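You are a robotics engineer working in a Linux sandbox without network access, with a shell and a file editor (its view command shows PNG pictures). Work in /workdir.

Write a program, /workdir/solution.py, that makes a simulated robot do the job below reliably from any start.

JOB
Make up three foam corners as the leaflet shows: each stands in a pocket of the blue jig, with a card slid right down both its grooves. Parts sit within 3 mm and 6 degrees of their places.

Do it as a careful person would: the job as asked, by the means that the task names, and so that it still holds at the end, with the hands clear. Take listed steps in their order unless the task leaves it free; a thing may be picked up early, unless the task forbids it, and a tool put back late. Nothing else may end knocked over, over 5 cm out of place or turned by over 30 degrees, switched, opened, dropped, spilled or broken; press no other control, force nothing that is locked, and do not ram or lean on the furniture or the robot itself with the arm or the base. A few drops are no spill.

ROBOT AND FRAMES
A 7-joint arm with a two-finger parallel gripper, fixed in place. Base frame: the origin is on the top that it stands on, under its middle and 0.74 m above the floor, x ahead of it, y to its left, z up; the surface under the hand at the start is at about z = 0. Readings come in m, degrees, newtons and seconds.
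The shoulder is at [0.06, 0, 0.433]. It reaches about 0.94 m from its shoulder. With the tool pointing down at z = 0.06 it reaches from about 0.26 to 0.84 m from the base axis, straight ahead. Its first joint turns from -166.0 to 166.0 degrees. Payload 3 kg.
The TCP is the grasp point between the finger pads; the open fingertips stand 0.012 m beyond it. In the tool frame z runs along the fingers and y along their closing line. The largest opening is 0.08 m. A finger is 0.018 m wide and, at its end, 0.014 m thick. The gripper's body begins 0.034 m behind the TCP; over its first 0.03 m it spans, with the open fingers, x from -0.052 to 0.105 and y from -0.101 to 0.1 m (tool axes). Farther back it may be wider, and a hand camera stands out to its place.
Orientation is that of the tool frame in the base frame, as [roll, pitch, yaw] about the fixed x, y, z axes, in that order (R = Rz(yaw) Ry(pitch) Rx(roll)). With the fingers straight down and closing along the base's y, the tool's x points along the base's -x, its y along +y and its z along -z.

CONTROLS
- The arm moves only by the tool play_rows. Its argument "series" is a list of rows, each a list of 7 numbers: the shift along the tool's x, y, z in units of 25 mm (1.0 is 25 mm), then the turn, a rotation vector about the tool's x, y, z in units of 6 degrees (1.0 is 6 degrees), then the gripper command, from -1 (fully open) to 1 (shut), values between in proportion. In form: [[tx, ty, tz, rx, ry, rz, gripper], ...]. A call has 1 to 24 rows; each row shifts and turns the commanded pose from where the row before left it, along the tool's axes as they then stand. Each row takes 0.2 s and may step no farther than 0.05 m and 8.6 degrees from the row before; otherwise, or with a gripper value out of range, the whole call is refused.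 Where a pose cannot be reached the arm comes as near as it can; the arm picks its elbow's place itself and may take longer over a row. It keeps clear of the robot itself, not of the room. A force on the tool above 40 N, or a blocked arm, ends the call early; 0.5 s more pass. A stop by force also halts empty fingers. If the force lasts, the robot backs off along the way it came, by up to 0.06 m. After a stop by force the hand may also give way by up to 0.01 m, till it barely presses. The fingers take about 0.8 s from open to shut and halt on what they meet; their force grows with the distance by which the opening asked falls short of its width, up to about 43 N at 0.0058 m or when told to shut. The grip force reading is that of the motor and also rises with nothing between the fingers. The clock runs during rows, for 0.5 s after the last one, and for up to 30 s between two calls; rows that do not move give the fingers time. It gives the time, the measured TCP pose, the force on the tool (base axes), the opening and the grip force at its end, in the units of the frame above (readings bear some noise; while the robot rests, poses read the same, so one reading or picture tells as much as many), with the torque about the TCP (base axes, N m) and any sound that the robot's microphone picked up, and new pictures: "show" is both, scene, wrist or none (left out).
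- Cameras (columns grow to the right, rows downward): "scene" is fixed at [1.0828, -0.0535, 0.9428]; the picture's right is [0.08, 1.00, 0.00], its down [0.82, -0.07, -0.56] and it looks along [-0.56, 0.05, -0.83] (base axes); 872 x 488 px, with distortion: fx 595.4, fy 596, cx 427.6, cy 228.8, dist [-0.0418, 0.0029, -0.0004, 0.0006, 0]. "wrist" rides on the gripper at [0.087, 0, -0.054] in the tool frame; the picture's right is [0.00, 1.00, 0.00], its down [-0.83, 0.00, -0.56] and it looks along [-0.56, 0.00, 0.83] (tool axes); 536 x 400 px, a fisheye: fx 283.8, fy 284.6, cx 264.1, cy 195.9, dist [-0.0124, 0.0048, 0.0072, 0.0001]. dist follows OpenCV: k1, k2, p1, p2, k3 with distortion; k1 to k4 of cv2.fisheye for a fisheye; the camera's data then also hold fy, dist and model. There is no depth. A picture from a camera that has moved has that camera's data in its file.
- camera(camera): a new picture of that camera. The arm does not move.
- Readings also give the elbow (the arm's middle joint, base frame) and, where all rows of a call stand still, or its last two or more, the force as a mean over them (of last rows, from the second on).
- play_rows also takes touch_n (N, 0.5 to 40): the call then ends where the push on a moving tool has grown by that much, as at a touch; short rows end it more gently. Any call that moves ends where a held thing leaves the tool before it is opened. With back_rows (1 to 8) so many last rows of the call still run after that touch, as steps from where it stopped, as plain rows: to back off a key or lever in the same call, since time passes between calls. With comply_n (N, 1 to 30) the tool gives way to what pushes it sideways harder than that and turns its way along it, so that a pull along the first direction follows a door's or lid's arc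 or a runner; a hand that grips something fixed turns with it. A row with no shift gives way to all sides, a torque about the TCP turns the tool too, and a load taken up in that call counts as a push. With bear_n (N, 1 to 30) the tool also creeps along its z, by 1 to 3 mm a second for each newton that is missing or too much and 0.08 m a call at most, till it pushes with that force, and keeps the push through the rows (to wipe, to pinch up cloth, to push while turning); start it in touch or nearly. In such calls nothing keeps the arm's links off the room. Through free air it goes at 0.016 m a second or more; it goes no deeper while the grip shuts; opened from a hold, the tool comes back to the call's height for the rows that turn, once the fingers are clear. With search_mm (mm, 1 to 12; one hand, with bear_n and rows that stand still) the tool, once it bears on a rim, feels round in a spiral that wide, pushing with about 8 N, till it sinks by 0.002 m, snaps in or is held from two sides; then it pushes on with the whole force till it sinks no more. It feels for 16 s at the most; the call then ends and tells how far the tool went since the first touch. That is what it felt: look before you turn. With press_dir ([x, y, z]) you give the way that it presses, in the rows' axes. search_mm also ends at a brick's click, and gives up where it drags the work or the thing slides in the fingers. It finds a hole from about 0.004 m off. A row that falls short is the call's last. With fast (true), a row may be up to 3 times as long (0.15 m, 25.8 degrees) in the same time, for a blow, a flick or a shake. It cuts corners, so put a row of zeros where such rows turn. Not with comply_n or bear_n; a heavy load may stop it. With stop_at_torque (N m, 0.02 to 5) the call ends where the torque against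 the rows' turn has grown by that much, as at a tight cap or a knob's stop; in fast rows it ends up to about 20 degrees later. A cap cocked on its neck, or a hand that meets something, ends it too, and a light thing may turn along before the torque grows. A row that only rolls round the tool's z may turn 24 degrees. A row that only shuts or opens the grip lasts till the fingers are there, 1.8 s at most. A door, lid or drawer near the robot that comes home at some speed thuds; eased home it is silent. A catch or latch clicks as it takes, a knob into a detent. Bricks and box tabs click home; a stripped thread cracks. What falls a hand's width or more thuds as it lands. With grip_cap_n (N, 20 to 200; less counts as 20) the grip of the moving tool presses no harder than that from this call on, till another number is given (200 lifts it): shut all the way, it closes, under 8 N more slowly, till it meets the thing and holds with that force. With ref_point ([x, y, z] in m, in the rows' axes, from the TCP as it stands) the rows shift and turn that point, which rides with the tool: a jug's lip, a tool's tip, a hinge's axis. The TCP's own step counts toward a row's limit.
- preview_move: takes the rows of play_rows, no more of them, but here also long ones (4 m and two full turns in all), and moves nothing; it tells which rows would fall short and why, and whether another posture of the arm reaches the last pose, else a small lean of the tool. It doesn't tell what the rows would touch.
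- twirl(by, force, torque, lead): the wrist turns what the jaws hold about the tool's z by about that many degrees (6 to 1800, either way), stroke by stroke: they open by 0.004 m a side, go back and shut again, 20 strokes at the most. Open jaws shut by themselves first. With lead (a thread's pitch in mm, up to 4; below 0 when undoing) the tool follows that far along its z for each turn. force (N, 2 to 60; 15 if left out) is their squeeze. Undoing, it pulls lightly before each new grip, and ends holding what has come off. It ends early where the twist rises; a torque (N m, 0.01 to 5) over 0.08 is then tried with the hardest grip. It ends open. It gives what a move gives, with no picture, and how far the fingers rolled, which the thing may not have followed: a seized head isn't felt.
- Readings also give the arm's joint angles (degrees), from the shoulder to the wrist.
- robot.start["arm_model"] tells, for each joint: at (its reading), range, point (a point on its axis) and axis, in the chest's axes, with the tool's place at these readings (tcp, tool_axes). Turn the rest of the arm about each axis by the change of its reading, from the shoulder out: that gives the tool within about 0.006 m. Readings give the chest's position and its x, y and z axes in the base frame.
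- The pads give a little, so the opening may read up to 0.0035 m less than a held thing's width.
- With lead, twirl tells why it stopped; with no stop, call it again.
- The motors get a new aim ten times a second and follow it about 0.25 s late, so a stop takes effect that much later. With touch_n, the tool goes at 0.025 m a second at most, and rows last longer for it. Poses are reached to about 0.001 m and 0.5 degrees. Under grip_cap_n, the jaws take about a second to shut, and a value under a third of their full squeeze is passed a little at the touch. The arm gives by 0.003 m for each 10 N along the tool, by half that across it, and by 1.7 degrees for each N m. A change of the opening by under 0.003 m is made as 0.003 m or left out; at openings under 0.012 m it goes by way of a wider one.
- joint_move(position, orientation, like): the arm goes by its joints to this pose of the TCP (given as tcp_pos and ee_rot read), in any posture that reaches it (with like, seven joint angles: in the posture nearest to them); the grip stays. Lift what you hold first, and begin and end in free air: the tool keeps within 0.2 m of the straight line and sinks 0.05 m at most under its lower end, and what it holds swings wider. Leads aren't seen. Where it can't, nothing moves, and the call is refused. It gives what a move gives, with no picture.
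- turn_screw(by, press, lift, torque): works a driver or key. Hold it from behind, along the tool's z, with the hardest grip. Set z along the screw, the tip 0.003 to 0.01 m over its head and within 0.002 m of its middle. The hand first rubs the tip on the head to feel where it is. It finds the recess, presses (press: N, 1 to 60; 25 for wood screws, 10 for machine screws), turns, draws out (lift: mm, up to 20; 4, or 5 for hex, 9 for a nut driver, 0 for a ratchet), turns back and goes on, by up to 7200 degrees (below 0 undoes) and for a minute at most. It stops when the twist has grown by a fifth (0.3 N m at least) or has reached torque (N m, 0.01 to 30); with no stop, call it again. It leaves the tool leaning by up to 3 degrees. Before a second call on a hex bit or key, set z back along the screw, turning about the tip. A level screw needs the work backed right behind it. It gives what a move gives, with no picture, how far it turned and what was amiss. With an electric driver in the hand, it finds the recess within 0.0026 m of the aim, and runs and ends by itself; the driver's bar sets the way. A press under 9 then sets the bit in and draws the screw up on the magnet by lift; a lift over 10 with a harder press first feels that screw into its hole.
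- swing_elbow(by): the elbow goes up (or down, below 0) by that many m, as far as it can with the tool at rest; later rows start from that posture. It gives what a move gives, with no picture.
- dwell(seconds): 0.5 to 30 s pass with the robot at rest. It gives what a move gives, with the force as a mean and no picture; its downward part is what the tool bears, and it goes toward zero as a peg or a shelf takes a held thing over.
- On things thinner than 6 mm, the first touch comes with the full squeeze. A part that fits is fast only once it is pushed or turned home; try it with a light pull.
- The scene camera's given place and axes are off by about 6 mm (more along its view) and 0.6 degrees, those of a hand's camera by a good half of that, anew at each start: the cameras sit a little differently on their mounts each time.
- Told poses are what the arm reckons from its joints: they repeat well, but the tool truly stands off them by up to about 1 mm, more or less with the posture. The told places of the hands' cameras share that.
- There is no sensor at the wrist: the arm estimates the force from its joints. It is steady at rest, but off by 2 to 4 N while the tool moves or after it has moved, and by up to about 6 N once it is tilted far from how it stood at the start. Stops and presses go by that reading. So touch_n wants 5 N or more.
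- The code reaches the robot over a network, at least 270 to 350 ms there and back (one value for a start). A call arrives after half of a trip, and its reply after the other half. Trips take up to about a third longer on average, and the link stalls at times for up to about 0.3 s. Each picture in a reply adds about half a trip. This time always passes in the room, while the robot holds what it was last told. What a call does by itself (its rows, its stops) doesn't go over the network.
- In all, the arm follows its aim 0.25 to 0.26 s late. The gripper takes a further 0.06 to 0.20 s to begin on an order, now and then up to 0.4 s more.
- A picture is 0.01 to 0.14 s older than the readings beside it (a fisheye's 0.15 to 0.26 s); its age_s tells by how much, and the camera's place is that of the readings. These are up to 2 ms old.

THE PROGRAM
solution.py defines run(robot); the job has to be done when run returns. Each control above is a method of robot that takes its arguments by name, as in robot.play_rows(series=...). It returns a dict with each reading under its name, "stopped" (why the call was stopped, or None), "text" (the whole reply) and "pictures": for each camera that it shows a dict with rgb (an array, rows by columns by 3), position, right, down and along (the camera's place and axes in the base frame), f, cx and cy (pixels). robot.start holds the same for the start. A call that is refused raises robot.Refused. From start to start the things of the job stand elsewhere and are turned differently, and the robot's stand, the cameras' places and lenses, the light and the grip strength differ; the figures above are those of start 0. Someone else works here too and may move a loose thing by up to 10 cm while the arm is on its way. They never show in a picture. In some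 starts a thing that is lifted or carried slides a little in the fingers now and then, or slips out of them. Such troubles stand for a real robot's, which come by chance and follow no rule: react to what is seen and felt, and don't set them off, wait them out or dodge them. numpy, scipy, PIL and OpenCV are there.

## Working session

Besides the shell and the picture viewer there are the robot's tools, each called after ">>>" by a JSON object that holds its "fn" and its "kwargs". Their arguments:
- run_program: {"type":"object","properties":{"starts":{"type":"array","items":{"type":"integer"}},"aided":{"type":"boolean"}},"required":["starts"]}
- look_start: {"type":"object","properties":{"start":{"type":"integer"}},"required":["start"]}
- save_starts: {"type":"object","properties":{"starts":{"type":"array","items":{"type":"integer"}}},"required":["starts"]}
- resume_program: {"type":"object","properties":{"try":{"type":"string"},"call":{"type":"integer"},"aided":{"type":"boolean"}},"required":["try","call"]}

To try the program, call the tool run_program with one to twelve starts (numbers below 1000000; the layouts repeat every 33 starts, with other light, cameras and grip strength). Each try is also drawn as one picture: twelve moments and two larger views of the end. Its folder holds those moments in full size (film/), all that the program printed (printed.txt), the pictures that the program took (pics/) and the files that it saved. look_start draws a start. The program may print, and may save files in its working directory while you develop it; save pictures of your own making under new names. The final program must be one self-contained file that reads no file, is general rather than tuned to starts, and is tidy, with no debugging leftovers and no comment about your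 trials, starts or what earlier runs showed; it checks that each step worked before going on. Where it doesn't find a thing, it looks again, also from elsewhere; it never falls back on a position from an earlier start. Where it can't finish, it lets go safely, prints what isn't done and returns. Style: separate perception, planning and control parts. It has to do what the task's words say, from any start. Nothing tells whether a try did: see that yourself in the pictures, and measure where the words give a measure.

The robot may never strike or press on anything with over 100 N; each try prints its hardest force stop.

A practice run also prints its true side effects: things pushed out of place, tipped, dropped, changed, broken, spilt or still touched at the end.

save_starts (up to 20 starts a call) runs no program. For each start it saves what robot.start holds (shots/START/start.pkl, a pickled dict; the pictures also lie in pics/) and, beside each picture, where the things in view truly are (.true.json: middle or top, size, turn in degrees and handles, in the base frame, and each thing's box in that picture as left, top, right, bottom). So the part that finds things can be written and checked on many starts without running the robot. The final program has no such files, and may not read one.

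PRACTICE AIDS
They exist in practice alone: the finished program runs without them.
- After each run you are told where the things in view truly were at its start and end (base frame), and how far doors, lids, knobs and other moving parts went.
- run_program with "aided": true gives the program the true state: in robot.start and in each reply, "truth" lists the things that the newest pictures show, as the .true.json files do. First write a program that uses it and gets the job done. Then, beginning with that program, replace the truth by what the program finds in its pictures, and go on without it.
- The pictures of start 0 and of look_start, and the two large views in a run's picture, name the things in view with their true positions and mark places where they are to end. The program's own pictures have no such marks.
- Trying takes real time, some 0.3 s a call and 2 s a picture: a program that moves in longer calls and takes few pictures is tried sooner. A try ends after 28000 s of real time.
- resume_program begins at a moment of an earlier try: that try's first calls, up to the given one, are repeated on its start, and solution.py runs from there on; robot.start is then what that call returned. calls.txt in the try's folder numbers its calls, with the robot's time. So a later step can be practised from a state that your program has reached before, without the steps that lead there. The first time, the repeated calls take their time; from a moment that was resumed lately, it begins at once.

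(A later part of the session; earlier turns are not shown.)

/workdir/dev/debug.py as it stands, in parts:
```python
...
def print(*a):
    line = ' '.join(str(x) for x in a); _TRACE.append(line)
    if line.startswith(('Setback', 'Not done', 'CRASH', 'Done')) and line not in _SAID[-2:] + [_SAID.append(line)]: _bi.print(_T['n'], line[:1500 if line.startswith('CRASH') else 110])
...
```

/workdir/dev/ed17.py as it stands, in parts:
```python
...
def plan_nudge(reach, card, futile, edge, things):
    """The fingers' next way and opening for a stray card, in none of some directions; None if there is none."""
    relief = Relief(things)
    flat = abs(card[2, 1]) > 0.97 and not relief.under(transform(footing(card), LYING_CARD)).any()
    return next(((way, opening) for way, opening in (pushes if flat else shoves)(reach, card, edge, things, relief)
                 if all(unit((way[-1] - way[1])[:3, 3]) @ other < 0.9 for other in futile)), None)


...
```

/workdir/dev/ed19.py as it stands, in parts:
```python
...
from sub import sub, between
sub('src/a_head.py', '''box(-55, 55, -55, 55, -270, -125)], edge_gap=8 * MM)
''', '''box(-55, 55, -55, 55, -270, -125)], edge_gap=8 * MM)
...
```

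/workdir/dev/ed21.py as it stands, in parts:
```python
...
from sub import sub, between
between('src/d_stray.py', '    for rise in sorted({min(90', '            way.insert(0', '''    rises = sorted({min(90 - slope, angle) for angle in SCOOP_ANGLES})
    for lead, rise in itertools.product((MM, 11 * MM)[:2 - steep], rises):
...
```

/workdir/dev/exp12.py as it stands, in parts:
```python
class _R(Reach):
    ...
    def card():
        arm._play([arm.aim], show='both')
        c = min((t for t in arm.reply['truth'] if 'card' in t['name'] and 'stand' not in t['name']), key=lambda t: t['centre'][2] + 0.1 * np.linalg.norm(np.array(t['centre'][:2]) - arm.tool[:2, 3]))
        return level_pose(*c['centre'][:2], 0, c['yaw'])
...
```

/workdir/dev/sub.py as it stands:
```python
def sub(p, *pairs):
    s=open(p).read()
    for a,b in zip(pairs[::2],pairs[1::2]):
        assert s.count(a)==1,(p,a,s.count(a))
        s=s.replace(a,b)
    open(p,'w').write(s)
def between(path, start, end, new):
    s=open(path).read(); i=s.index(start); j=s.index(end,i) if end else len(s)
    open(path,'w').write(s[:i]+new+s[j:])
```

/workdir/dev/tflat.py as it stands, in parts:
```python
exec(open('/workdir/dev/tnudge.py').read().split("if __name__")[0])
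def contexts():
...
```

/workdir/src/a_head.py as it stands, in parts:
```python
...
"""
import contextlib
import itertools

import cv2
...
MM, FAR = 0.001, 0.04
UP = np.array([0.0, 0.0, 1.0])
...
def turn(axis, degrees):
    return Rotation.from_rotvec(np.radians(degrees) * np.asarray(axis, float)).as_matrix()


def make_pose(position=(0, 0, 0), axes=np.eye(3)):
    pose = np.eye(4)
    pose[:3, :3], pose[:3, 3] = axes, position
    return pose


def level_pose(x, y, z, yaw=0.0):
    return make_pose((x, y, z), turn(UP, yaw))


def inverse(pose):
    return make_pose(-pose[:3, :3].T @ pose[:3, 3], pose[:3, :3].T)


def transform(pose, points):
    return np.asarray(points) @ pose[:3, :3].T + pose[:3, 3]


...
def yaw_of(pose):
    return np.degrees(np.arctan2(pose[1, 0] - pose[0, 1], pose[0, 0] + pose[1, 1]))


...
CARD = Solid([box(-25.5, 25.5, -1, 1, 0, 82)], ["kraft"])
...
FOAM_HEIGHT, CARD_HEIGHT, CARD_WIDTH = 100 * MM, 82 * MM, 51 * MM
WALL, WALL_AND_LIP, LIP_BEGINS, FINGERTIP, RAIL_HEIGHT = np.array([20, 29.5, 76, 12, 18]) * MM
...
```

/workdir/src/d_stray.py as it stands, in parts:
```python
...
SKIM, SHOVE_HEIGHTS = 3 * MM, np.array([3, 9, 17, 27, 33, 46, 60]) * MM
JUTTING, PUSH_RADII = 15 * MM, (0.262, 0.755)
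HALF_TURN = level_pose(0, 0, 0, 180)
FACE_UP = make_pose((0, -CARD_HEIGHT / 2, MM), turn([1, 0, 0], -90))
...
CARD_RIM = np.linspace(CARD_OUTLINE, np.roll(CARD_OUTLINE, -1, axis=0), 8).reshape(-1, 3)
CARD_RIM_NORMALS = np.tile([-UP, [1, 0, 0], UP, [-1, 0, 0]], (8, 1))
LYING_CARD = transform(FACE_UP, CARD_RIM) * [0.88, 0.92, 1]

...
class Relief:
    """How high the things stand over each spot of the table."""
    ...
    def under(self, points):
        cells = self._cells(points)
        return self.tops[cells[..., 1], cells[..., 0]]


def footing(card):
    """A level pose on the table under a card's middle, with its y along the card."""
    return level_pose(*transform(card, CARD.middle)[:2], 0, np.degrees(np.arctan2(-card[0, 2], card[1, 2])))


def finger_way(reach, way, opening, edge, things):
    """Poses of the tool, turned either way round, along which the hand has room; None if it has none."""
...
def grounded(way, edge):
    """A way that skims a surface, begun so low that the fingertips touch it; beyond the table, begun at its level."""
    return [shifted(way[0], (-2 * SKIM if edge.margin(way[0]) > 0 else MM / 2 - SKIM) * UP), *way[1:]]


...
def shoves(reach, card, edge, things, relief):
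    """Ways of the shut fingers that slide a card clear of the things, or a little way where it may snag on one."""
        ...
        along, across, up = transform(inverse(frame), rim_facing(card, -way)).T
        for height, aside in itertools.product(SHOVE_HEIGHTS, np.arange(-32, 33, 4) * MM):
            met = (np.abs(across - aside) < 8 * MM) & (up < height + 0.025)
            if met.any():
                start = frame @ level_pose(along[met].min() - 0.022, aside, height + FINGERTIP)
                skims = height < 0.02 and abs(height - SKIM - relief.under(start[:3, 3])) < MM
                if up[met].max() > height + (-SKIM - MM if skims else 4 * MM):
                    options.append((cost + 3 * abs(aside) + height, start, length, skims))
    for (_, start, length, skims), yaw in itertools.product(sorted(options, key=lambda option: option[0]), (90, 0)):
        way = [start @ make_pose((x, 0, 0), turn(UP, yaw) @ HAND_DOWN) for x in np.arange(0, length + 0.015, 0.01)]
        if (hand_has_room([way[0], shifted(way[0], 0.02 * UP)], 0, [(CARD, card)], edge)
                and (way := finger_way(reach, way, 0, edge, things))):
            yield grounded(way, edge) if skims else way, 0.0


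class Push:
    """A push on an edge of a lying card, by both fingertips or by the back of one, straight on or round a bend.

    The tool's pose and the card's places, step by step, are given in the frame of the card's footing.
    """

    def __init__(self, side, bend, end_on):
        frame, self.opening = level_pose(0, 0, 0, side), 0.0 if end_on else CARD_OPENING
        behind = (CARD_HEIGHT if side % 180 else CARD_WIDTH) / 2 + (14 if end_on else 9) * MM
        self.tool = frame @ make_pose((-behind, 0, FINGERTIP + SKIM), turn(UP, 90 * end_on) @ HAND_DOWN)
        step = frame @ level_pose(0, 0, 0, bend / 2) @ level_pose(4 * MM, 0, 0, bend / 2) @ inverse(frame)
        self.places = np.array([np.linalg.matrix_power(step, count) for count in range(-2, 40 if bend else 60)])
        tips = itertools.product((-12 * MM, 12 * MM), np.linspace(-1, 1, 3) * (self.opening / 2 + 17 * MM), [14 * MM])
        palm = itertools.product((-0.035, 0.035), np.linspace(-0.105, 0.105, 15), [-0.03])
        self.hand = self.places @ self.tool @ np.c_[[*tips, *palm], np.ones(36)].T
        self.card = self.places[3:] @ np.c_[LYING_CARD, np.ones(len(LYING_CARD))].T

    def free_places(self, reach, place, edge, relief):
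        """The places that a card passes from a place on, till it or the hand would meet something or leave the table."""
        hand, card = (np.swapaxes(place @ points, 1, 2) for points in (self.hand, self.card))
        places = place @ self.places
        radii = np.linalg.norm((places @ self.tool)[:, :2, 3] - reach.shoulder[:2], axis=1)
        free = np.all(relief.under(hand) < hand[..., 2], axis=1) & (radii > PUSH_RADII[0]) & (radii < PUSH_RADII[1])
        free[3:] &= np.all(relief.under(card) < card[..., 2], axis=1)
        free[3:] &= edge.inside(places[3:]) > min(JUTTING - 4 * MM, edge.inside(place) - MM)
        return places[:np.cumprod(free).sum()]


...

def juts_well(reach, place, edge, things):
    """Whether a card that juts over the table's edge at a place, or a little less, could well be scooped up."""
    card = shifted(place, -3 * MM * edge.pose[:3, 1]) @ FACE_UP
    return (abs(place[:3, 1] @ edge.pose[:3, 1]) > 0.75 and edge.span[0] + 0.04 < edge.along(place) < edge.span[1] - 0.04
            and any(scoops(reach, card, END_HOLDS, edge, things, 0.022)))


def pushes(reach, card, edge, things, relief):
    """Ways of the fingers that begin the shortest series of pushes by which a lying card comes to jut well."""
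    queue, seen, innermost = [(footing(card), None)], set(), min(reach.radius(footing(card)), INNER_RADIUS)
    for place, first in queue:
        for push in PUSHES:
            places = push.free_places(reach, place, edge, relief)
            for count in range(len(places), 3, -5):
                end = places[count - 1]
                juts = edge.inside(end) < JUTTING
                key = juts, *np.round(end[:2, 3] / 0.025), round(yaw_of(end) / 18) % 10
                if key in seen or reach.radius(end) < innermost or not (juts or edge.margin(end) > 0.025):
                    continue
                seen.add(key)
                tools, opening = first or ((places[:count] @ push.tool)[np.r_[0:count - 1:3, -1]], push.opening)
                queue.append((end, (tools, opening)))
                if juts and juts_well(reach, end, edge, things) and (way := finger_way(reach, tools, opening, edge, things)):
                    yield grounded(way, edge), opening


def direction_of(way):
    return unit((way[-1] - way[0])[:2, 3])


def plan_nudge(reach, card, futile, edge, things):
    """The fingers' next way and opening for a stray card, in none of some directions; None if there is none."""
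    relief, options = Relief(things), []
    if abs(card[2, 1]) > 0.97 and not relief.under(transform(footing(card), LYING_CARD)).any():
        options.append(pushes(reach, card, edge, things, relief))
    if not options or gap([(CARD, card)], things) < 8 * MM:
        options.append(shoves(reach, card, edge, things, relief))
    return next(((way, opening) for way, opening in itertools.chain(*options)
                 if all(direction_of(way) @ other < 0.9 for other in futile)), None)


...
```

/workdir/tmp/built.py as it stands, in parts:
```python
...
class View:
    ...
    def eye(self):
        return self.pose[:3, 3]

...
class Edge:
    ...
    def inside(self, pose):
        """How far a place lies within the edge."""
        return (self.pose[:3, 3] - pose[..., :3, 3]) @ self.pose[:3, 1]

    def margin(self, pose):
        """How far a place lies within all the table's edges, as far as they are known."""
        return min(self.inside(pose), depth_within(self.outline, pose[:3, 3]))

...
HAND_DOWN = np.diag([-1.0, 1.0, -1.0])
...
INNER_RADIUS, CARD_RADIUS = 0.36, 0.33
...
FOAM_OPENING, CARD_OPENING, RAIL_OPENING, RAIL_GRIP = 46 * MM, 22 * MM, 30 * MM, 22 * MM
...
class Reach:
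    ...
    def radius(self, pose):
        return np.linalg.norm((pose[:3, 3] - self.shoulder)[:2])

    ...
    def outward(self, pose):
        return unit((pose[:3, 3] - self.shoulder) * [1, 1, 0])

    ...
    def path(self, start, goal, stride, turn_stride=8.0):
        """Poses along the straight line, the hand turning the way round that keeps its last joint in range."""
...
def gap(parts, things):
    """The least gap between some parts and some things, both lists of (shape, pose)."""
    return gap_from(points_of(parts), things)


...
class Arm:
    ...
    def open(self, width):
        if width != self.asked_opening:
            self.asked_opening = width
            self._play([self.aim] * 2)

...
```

View /workdir/tmp/n0.png

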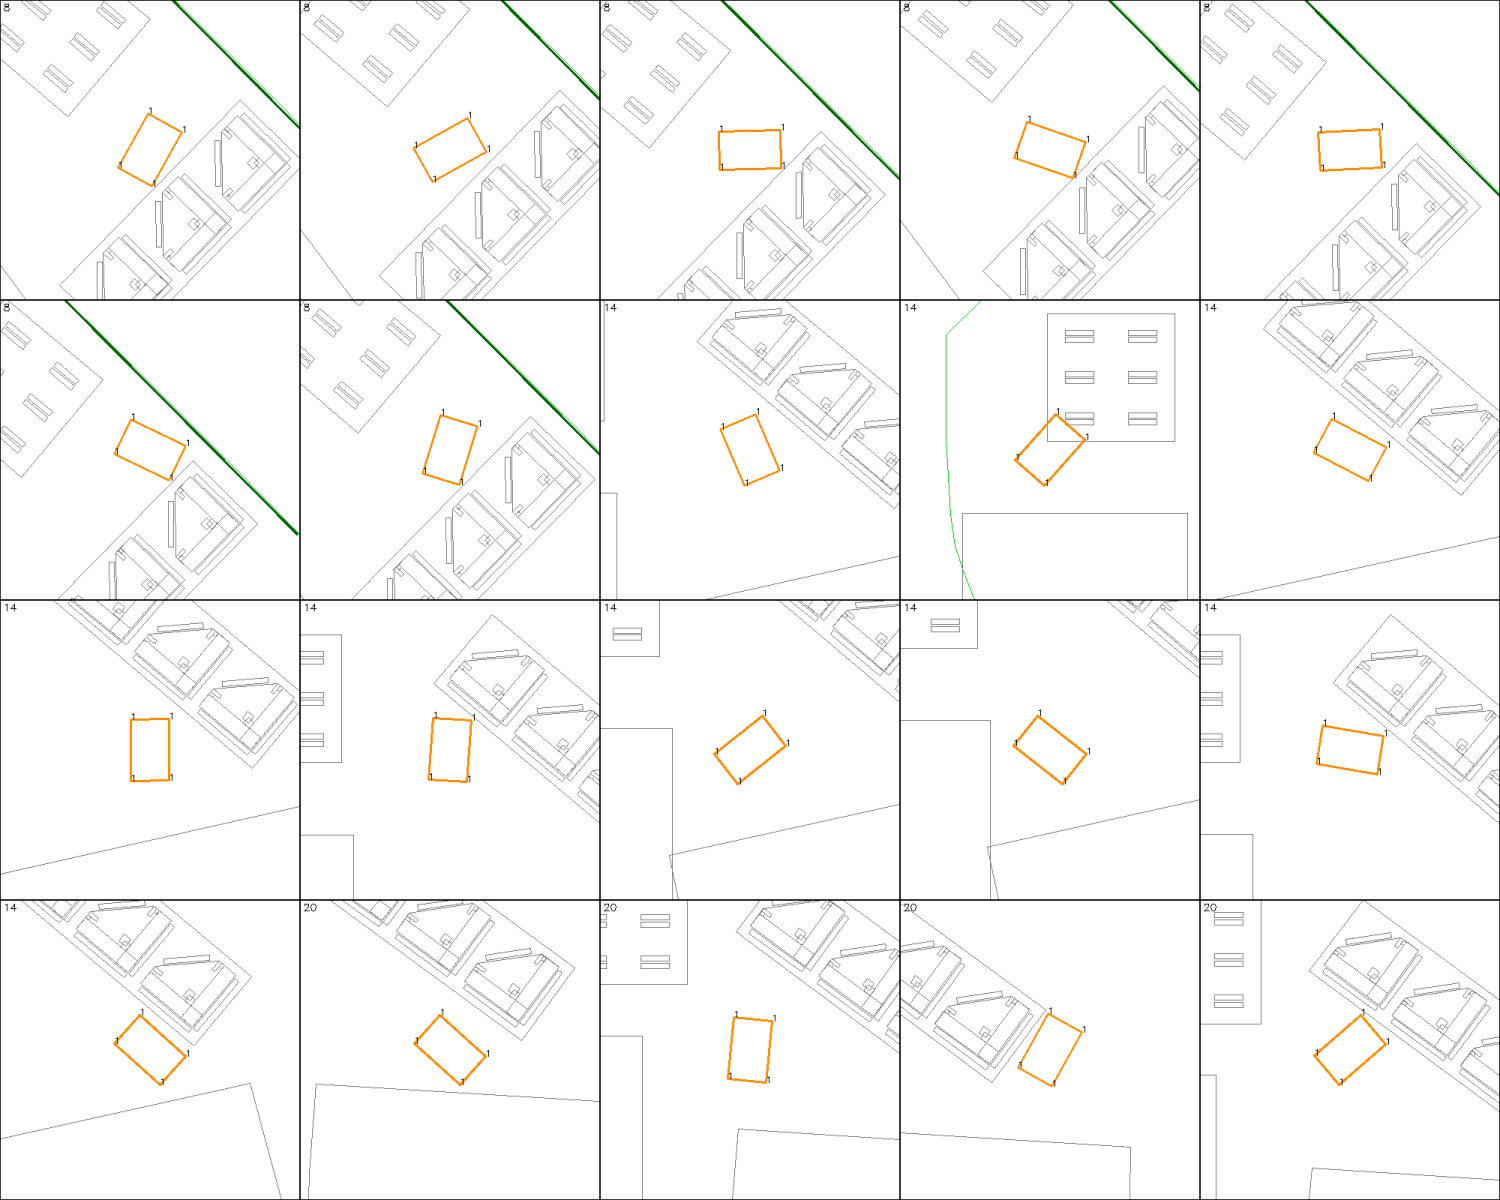

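```bash
cd /workdir; cat > dev/ed23.py <<'EOF'
import sys; sys.path.insert(0, '/workdir/dev')
from sub import sub, between
between('src/d_stray.py', 'class Push:', 'def juts_well(', '''def pushed_places(tips, half_length, half_width):
    """Where a card comes to, step by step, as the slippery corners of the fingertips push its edge at -x.

    It ends where they come near an end of that edge.
    """
    place = np.eye(4)
    for corners in tips:
        for _ in range(8):
            local = transform(inverse(place), corners)
            ahead, aside, _ = local[local[:, 0].argmax()]
            give = max(ahead + half_length, 0) / (1 + (aside / CARD_SWAY) ** 2)
            place = place @ level_pose(give, 0, 0, -np.degrees(give * aside / CARD_SWAY ** 2))
        if ahead > -half_length - MM and abs(aside) > half_width:
            return
        yield place


def make_push(side, opening, skew, aside, bend, steps):
    """A push on one side of a lying card: the tool's poses and the card's places, in the frame of the card's footing.

    The fingers stand askew to the edge, meet it a part of its half off its middle, and turn by the bend at each step.
    """
    half_length, half_width = np.roll([CARD_WIDTH / 2, CARD_HEIGHT / 2], side // 90)
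    tips = np.array([[x, y * (opening / 2 + 10 * MM), 0] for x in (-9 * MM, 9 * MM) for y in (-1, 1)])
    tips = transform(level_pose(0, 0, 0, skew), tips + 4 * MM * np.sign(tips) * [0, not opening, 0])
    lead = tips[tips[:, 0] > tips[:, 0].max() - MM].mean(axis=0)
    start = make_pose([-half_length - 8 * MM, aside * half_width, 0] - lead)
    step = level_pose(0, 0, 0, bend / 2) @ level_pose(PUSH_STEP, 0, 0, bend / 2)
    poses = [level_pose(PUSH_STEP * min(count, 2), 0, 0) @ np.linalg.matrix_power(step, max(count - 2, 0)) @ start
             for count in range(steps)]
    places = list(pushed_places([transform(pose, tips) for pose in poses], half_length, half_width - 4 * MM))
    frame, hand = level_pose(0, 0, 0, side), make_pose((FINGERTIP + SKIM) * UP, turn(UP, skew) @ HAND_DOWN)
    return frame @ poses[:len(places)] @ hand, frame @ places @ inverse(frame), opening


class Pushes:
    """All the pushes on a lying card, by both fingertips, straight on or round a bend, or by the shut fingers.

    Their steps stand one after another in the arrays, those of each push from one of the starts on.
    """

    def __init__(self):
        kinds = [(CARD_OPENING, 0, 0, bend, 36) for bend in (0, 1.5, -1.5, 3, -3)] + [(0.0, 90, 0, 0, 36)]
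        kinds += [(0.0, skew, aside, 0, 12) for aside in (0, 0.45, -0.45) for skew in range(0, 180, 15)]
        tools, places, self.openings = zip(*(make_push(side, *kind) for kind in kinds for side in range(0, 360, 90)))
        counts = np.array([len(poses) for poses in tools])
        self.starts, self.tools, self.places = np.cumsum(counts) - counts, np.vstack(tools), np.vstack(places)
        self.ends = self.starts + counts
        hands = np.repeat([self._hand(opening) for opening in self.openings], counts, axis=0)
        self.hands = np.einsum("nij,nkj->nki", self.tools[:, :3, :3], hands) + self.tools[:, None, :3, 3]
        self.cards = np.array([transform(place, LYING_CARD) for place in self.places])

    @staticmethod
    def _hand(opening):
        """Points round the fingertips and the palm, and last two on the camera for each way round of the hand."""
        tips = itertools.product((-11 * MM, 11 * MM), np.linspace(-1, 1, 3) * (opening / 2 + 16 * MM), [14 * MM])
        palm = itertools.product((-0.034, 0.034), np.linspace(-0.105, 0.105, 11), [-0.03])
        camera = itertools.product((0.118, -0.118), (-0.022, 0.022), [-0.04])
        return [*tips, *palm, [0, 0.105, -0.03], [0, -0.105, -0.03], *camera]

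    def free_steps(self, reach, place, edge, relief):
        """For each push from a place, its first step and the one at which the card or the hand would be in trouble."""
        hands, cards, tools = transform(place, self.hands), transform(place, self.cards), place @ self.tools
        clear = relief.under(hands) < hands[..., 2]
        radii = np.linalg.norm(tools[:, :2, 3] - reach.shoulder[:2], axis=1)
        free = clear[:, :-4].all(axis=1) & (radii > PUSH_RADII[0]) & (radii < PUSH_RADII[1])
        free &= np.all(relief.under(cards) < cards[..., 2], axis=1)
        free &= edge.inside(place @ self.places) > min(JUTTING - PUSH_STEP, edge.inside(place) - MM)
        towards_stop = tools[:, :3, 0] @ turn(UP, reach.roll_range.mean()) @ reach.outward(place)
        stops = self.starts
        for camera, sign in ((slice(-4, -2), 1), (slice(-2, None), -1)):
            blocked = np.r_[np.flatnonzero(~(free & clear[:, camera].all(axis=1) & (sign * towards_stop < 0.8))), len(free)]
            stops = np.maximum(stops, np.minimum(blocked[np.searchsorted(blocked, self.starts)], self.ends))
        return zip(self.starts, stops, self.openings)


''')
between('src/d_stray.py', 'def pushes(', 'def direction_of(', '''def pushes(reach, card, edge, things, relief):
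    """Ways of the fingers that begin a short series of pushes by which a lying card comes to jut well."""
    known, order = Pushes(), itertools.count()
    queue, seen = [(0, next(order), 0, footing(card), None)], set()
    while queue and len(seen) < MOST_PLACES:
        _, _, moves, place, first = heapq.heappop(queue)
        if moves == 1:
            first = finger_way(reach, *first, edge, things), first[1]
            if first[0] is None:
                continue
        if moves and edge.inside(place) < JUTTING and juts_well(reach, place, edge, things):
            yield grounded(first[0], edge), first[1]
            continue
        ends = place @ known.places
        insides, radii = edge.inside(ends), np.linalg.norm(ends[:, :2, 3] - reach.shoulder[:2], axis=1)
        keys = np.c_[insides < JUTTING, ends[:, :2, 3] / 0.02, np.arctan2(ends[:, 1, 0], ends[:, 0, 0]) % np.pi * 3.8]
        keys = np.int32(np.floor(keys)).tolist()
        for start, stop, opening in known.free_steps(reach, place, edge, relief):
            for last in range(stop - 1, start + 2, -4):
                if tuple(keys[last]) not in seen and radii[last] > min(reach.radius(place), CARD_RADIUS - 0.02):
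                    seen.add(tuple(keys[last]))
                    if insides[last] < JUTTING or edge.margin(ends[last]) > 0.025:
                        way = first or (place @ known.tools[np.r_[start:last:2, last]], opening)
                        heapq.heappush(queue, (moves + insides[last] / 0.08, next(order), moves + 1, ends[last], way))


''')
sub('src/d_stray.py', "JUTTING, PUSH_RADII = 15 * MM, (0.262, 0.755)", "JUTTING, PUSH_STEP, PUSH_RADII, MOST_PLACES = 15 * MM, 5 * MM, (0.262, 0.755), 6000\nCARD_SWAY = 26 * MM",
"LYING_CARD = transform(FACE_UP, CARD_RIM) * [0.88, 0.92, 1]", "LYING_CARD = transform(FACE_UP, CARD_RIM[np.arange(len(CARD_RIM)) % 8 < 4]) * [0.88, 0.92, 1]",
"key=lambda option: option[0]), (90, 0)):", "key=lambda option: option[0]), (90, 0, 30, 60, 120, 150)):",
'''    relief, options = Relief(things), []
    if abs(card[2, 1]) > 0.97 and not relief.under(transform(footing(card), LYING_CARD)).any():
        options.append(pushes(reach, card, edge, things, relief))
    if not options or gap([(CARD, card)], things) < 8 * MM:
        options.append(shoves(reach, card, edge, things, relief))
    return next(((way, opening) for way, opening in itertools.chain(*options)
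''', '''    relief = Relief(things)
    flat = abs(card[2, 1]) > 0.97 and not relief.under(transform(footing(card), LYING_CARD)).any()
    return next(((way, opening) for way, opening in (pushes if flat else shoves)(reach, card, edge, things, relief)
''')
sub('src/a_head.py', "import contextlib\n", "import contextlib\nimport heapq\n")
EOF
python3 dev/ed23.py; cat > dev/tp.py <<'EOF'
exec(open('/workdir/dev/lib.py').read())
import time; t=time.time(); K=Pushes(); print(time.time()-t, len(K.tools))
for i in list(range(0,24,4))+[1,5,21]+list(range(24,168,12)):
    e=K.places[K.ends[i]-1]; print(i, K.ends[i]-K.starts[i], (e[:2,3]*1e3).round(), round(yaw_of(e)), 'tool', (K.tools[K.starts[i]][:2,3]*1e3).round(), (K.tools[K.ends[i]-1][:2,3]*1e3).round())
EOF
python3 dev/tp.py; time python3 dev/tflat.py 15
```

```text
0.4575366973876953 2504
0 36 [167.  -0.] -1 tool [-42.   0.] [132.   0.]
4 36 [140.  70.] 49 tool [-42.   0.] [128.  35.]
8 36 [140. -70.] -49 tool [-42.   0.] [128. -35.]
12 35 [86. 96.] 99 tool [-42.   0.] [109.  63.]
16 35 [ 87. -96.] -99 tool [-42.   0.] [109. -63.]
20 36 [167.   0.] 2 tool [-48.   0.] [128.   0.]
1 36 [  0. 167.] -1 tool [ -0. -58.] [  0. 117.]
5 29 [-47. 117.] 41 tool [ -0. -58.] [-6. 85.]
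21 36 [ -0. 167.] 2 tool [ -0. -63.] [  0. 112.]
24 12 [47. -0.] -2 tool [-42.   0.] [12.  0.]
36 12 [47.  0.] 0 tool [-50.   4.] [5. 4.]
48 12 [47.  0.] 2 tool [-48.   0.] [8. 0.]
60 12 [47.  0.] 0 tool [-50.  -4.] [ 5. -4.]
72 12 [45. -5.] -14 tool [-42.  18.] [12. 18.]
84 12 [ 30. -10.] -43 tool [-50.  22.] [ 5. 22.]
96 12 [ 40. -10.] -29 tool [-48.  18.] [ 8. 18.]
108 12 [ 30. -10.] -43 tool [-50.  15.] [ 5. 15.]
120 12 [45.  6.] 16 tool [-42. -18.] [ 12. -18.]
132 12 [30. 10.] 43 tool [-50. -15.] [  5. -15.]
144 12 [41.  9.] 28 tool [-48. -18.] [  8. -18.]
156 12 [30. 10.] 43 tool [-50. -22.] [  5. -22.]
8 aaaaaaaaaaaaaaa
14 bbabbabbXbbabbX
20 XbXbbXbXXaXXXaX
26 XXXXaaaaaaaXXXa
fail 18 of 60 max time 10.833921909332275
real	3m20.758s
user	3m5.476s
sys	0m14.698s
```

```bash
cd /workdir && ls && wc -l src/*.py && cat dev/build.sh && ls runs | tail -5
```

```text
dev
pics
runs
shots
solution.py
src
start0
tmp
   250 src/a_head.py
   235 src/b_view.py
   358 src/c_find.py
   139 src/c_stray.py
   366 src/d_plan.py
   337 src/d_stray.py
   119 src/e_control.py
   302 src/f_scout.py
   562 src/g_job.py
  2668 total
#!/bin/bash
cd /workdir
if [ "$1" = final ]; then cat src/*.py > solution.py; else cat src/*.py dev/debug.py > solution.py; fi
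python3 -c "import ast;ast.parse(open('/workdir/solution.py').read())" && wc -l solution.py
052_start26
052_start8
053_start14
053_start20
053_start26
```

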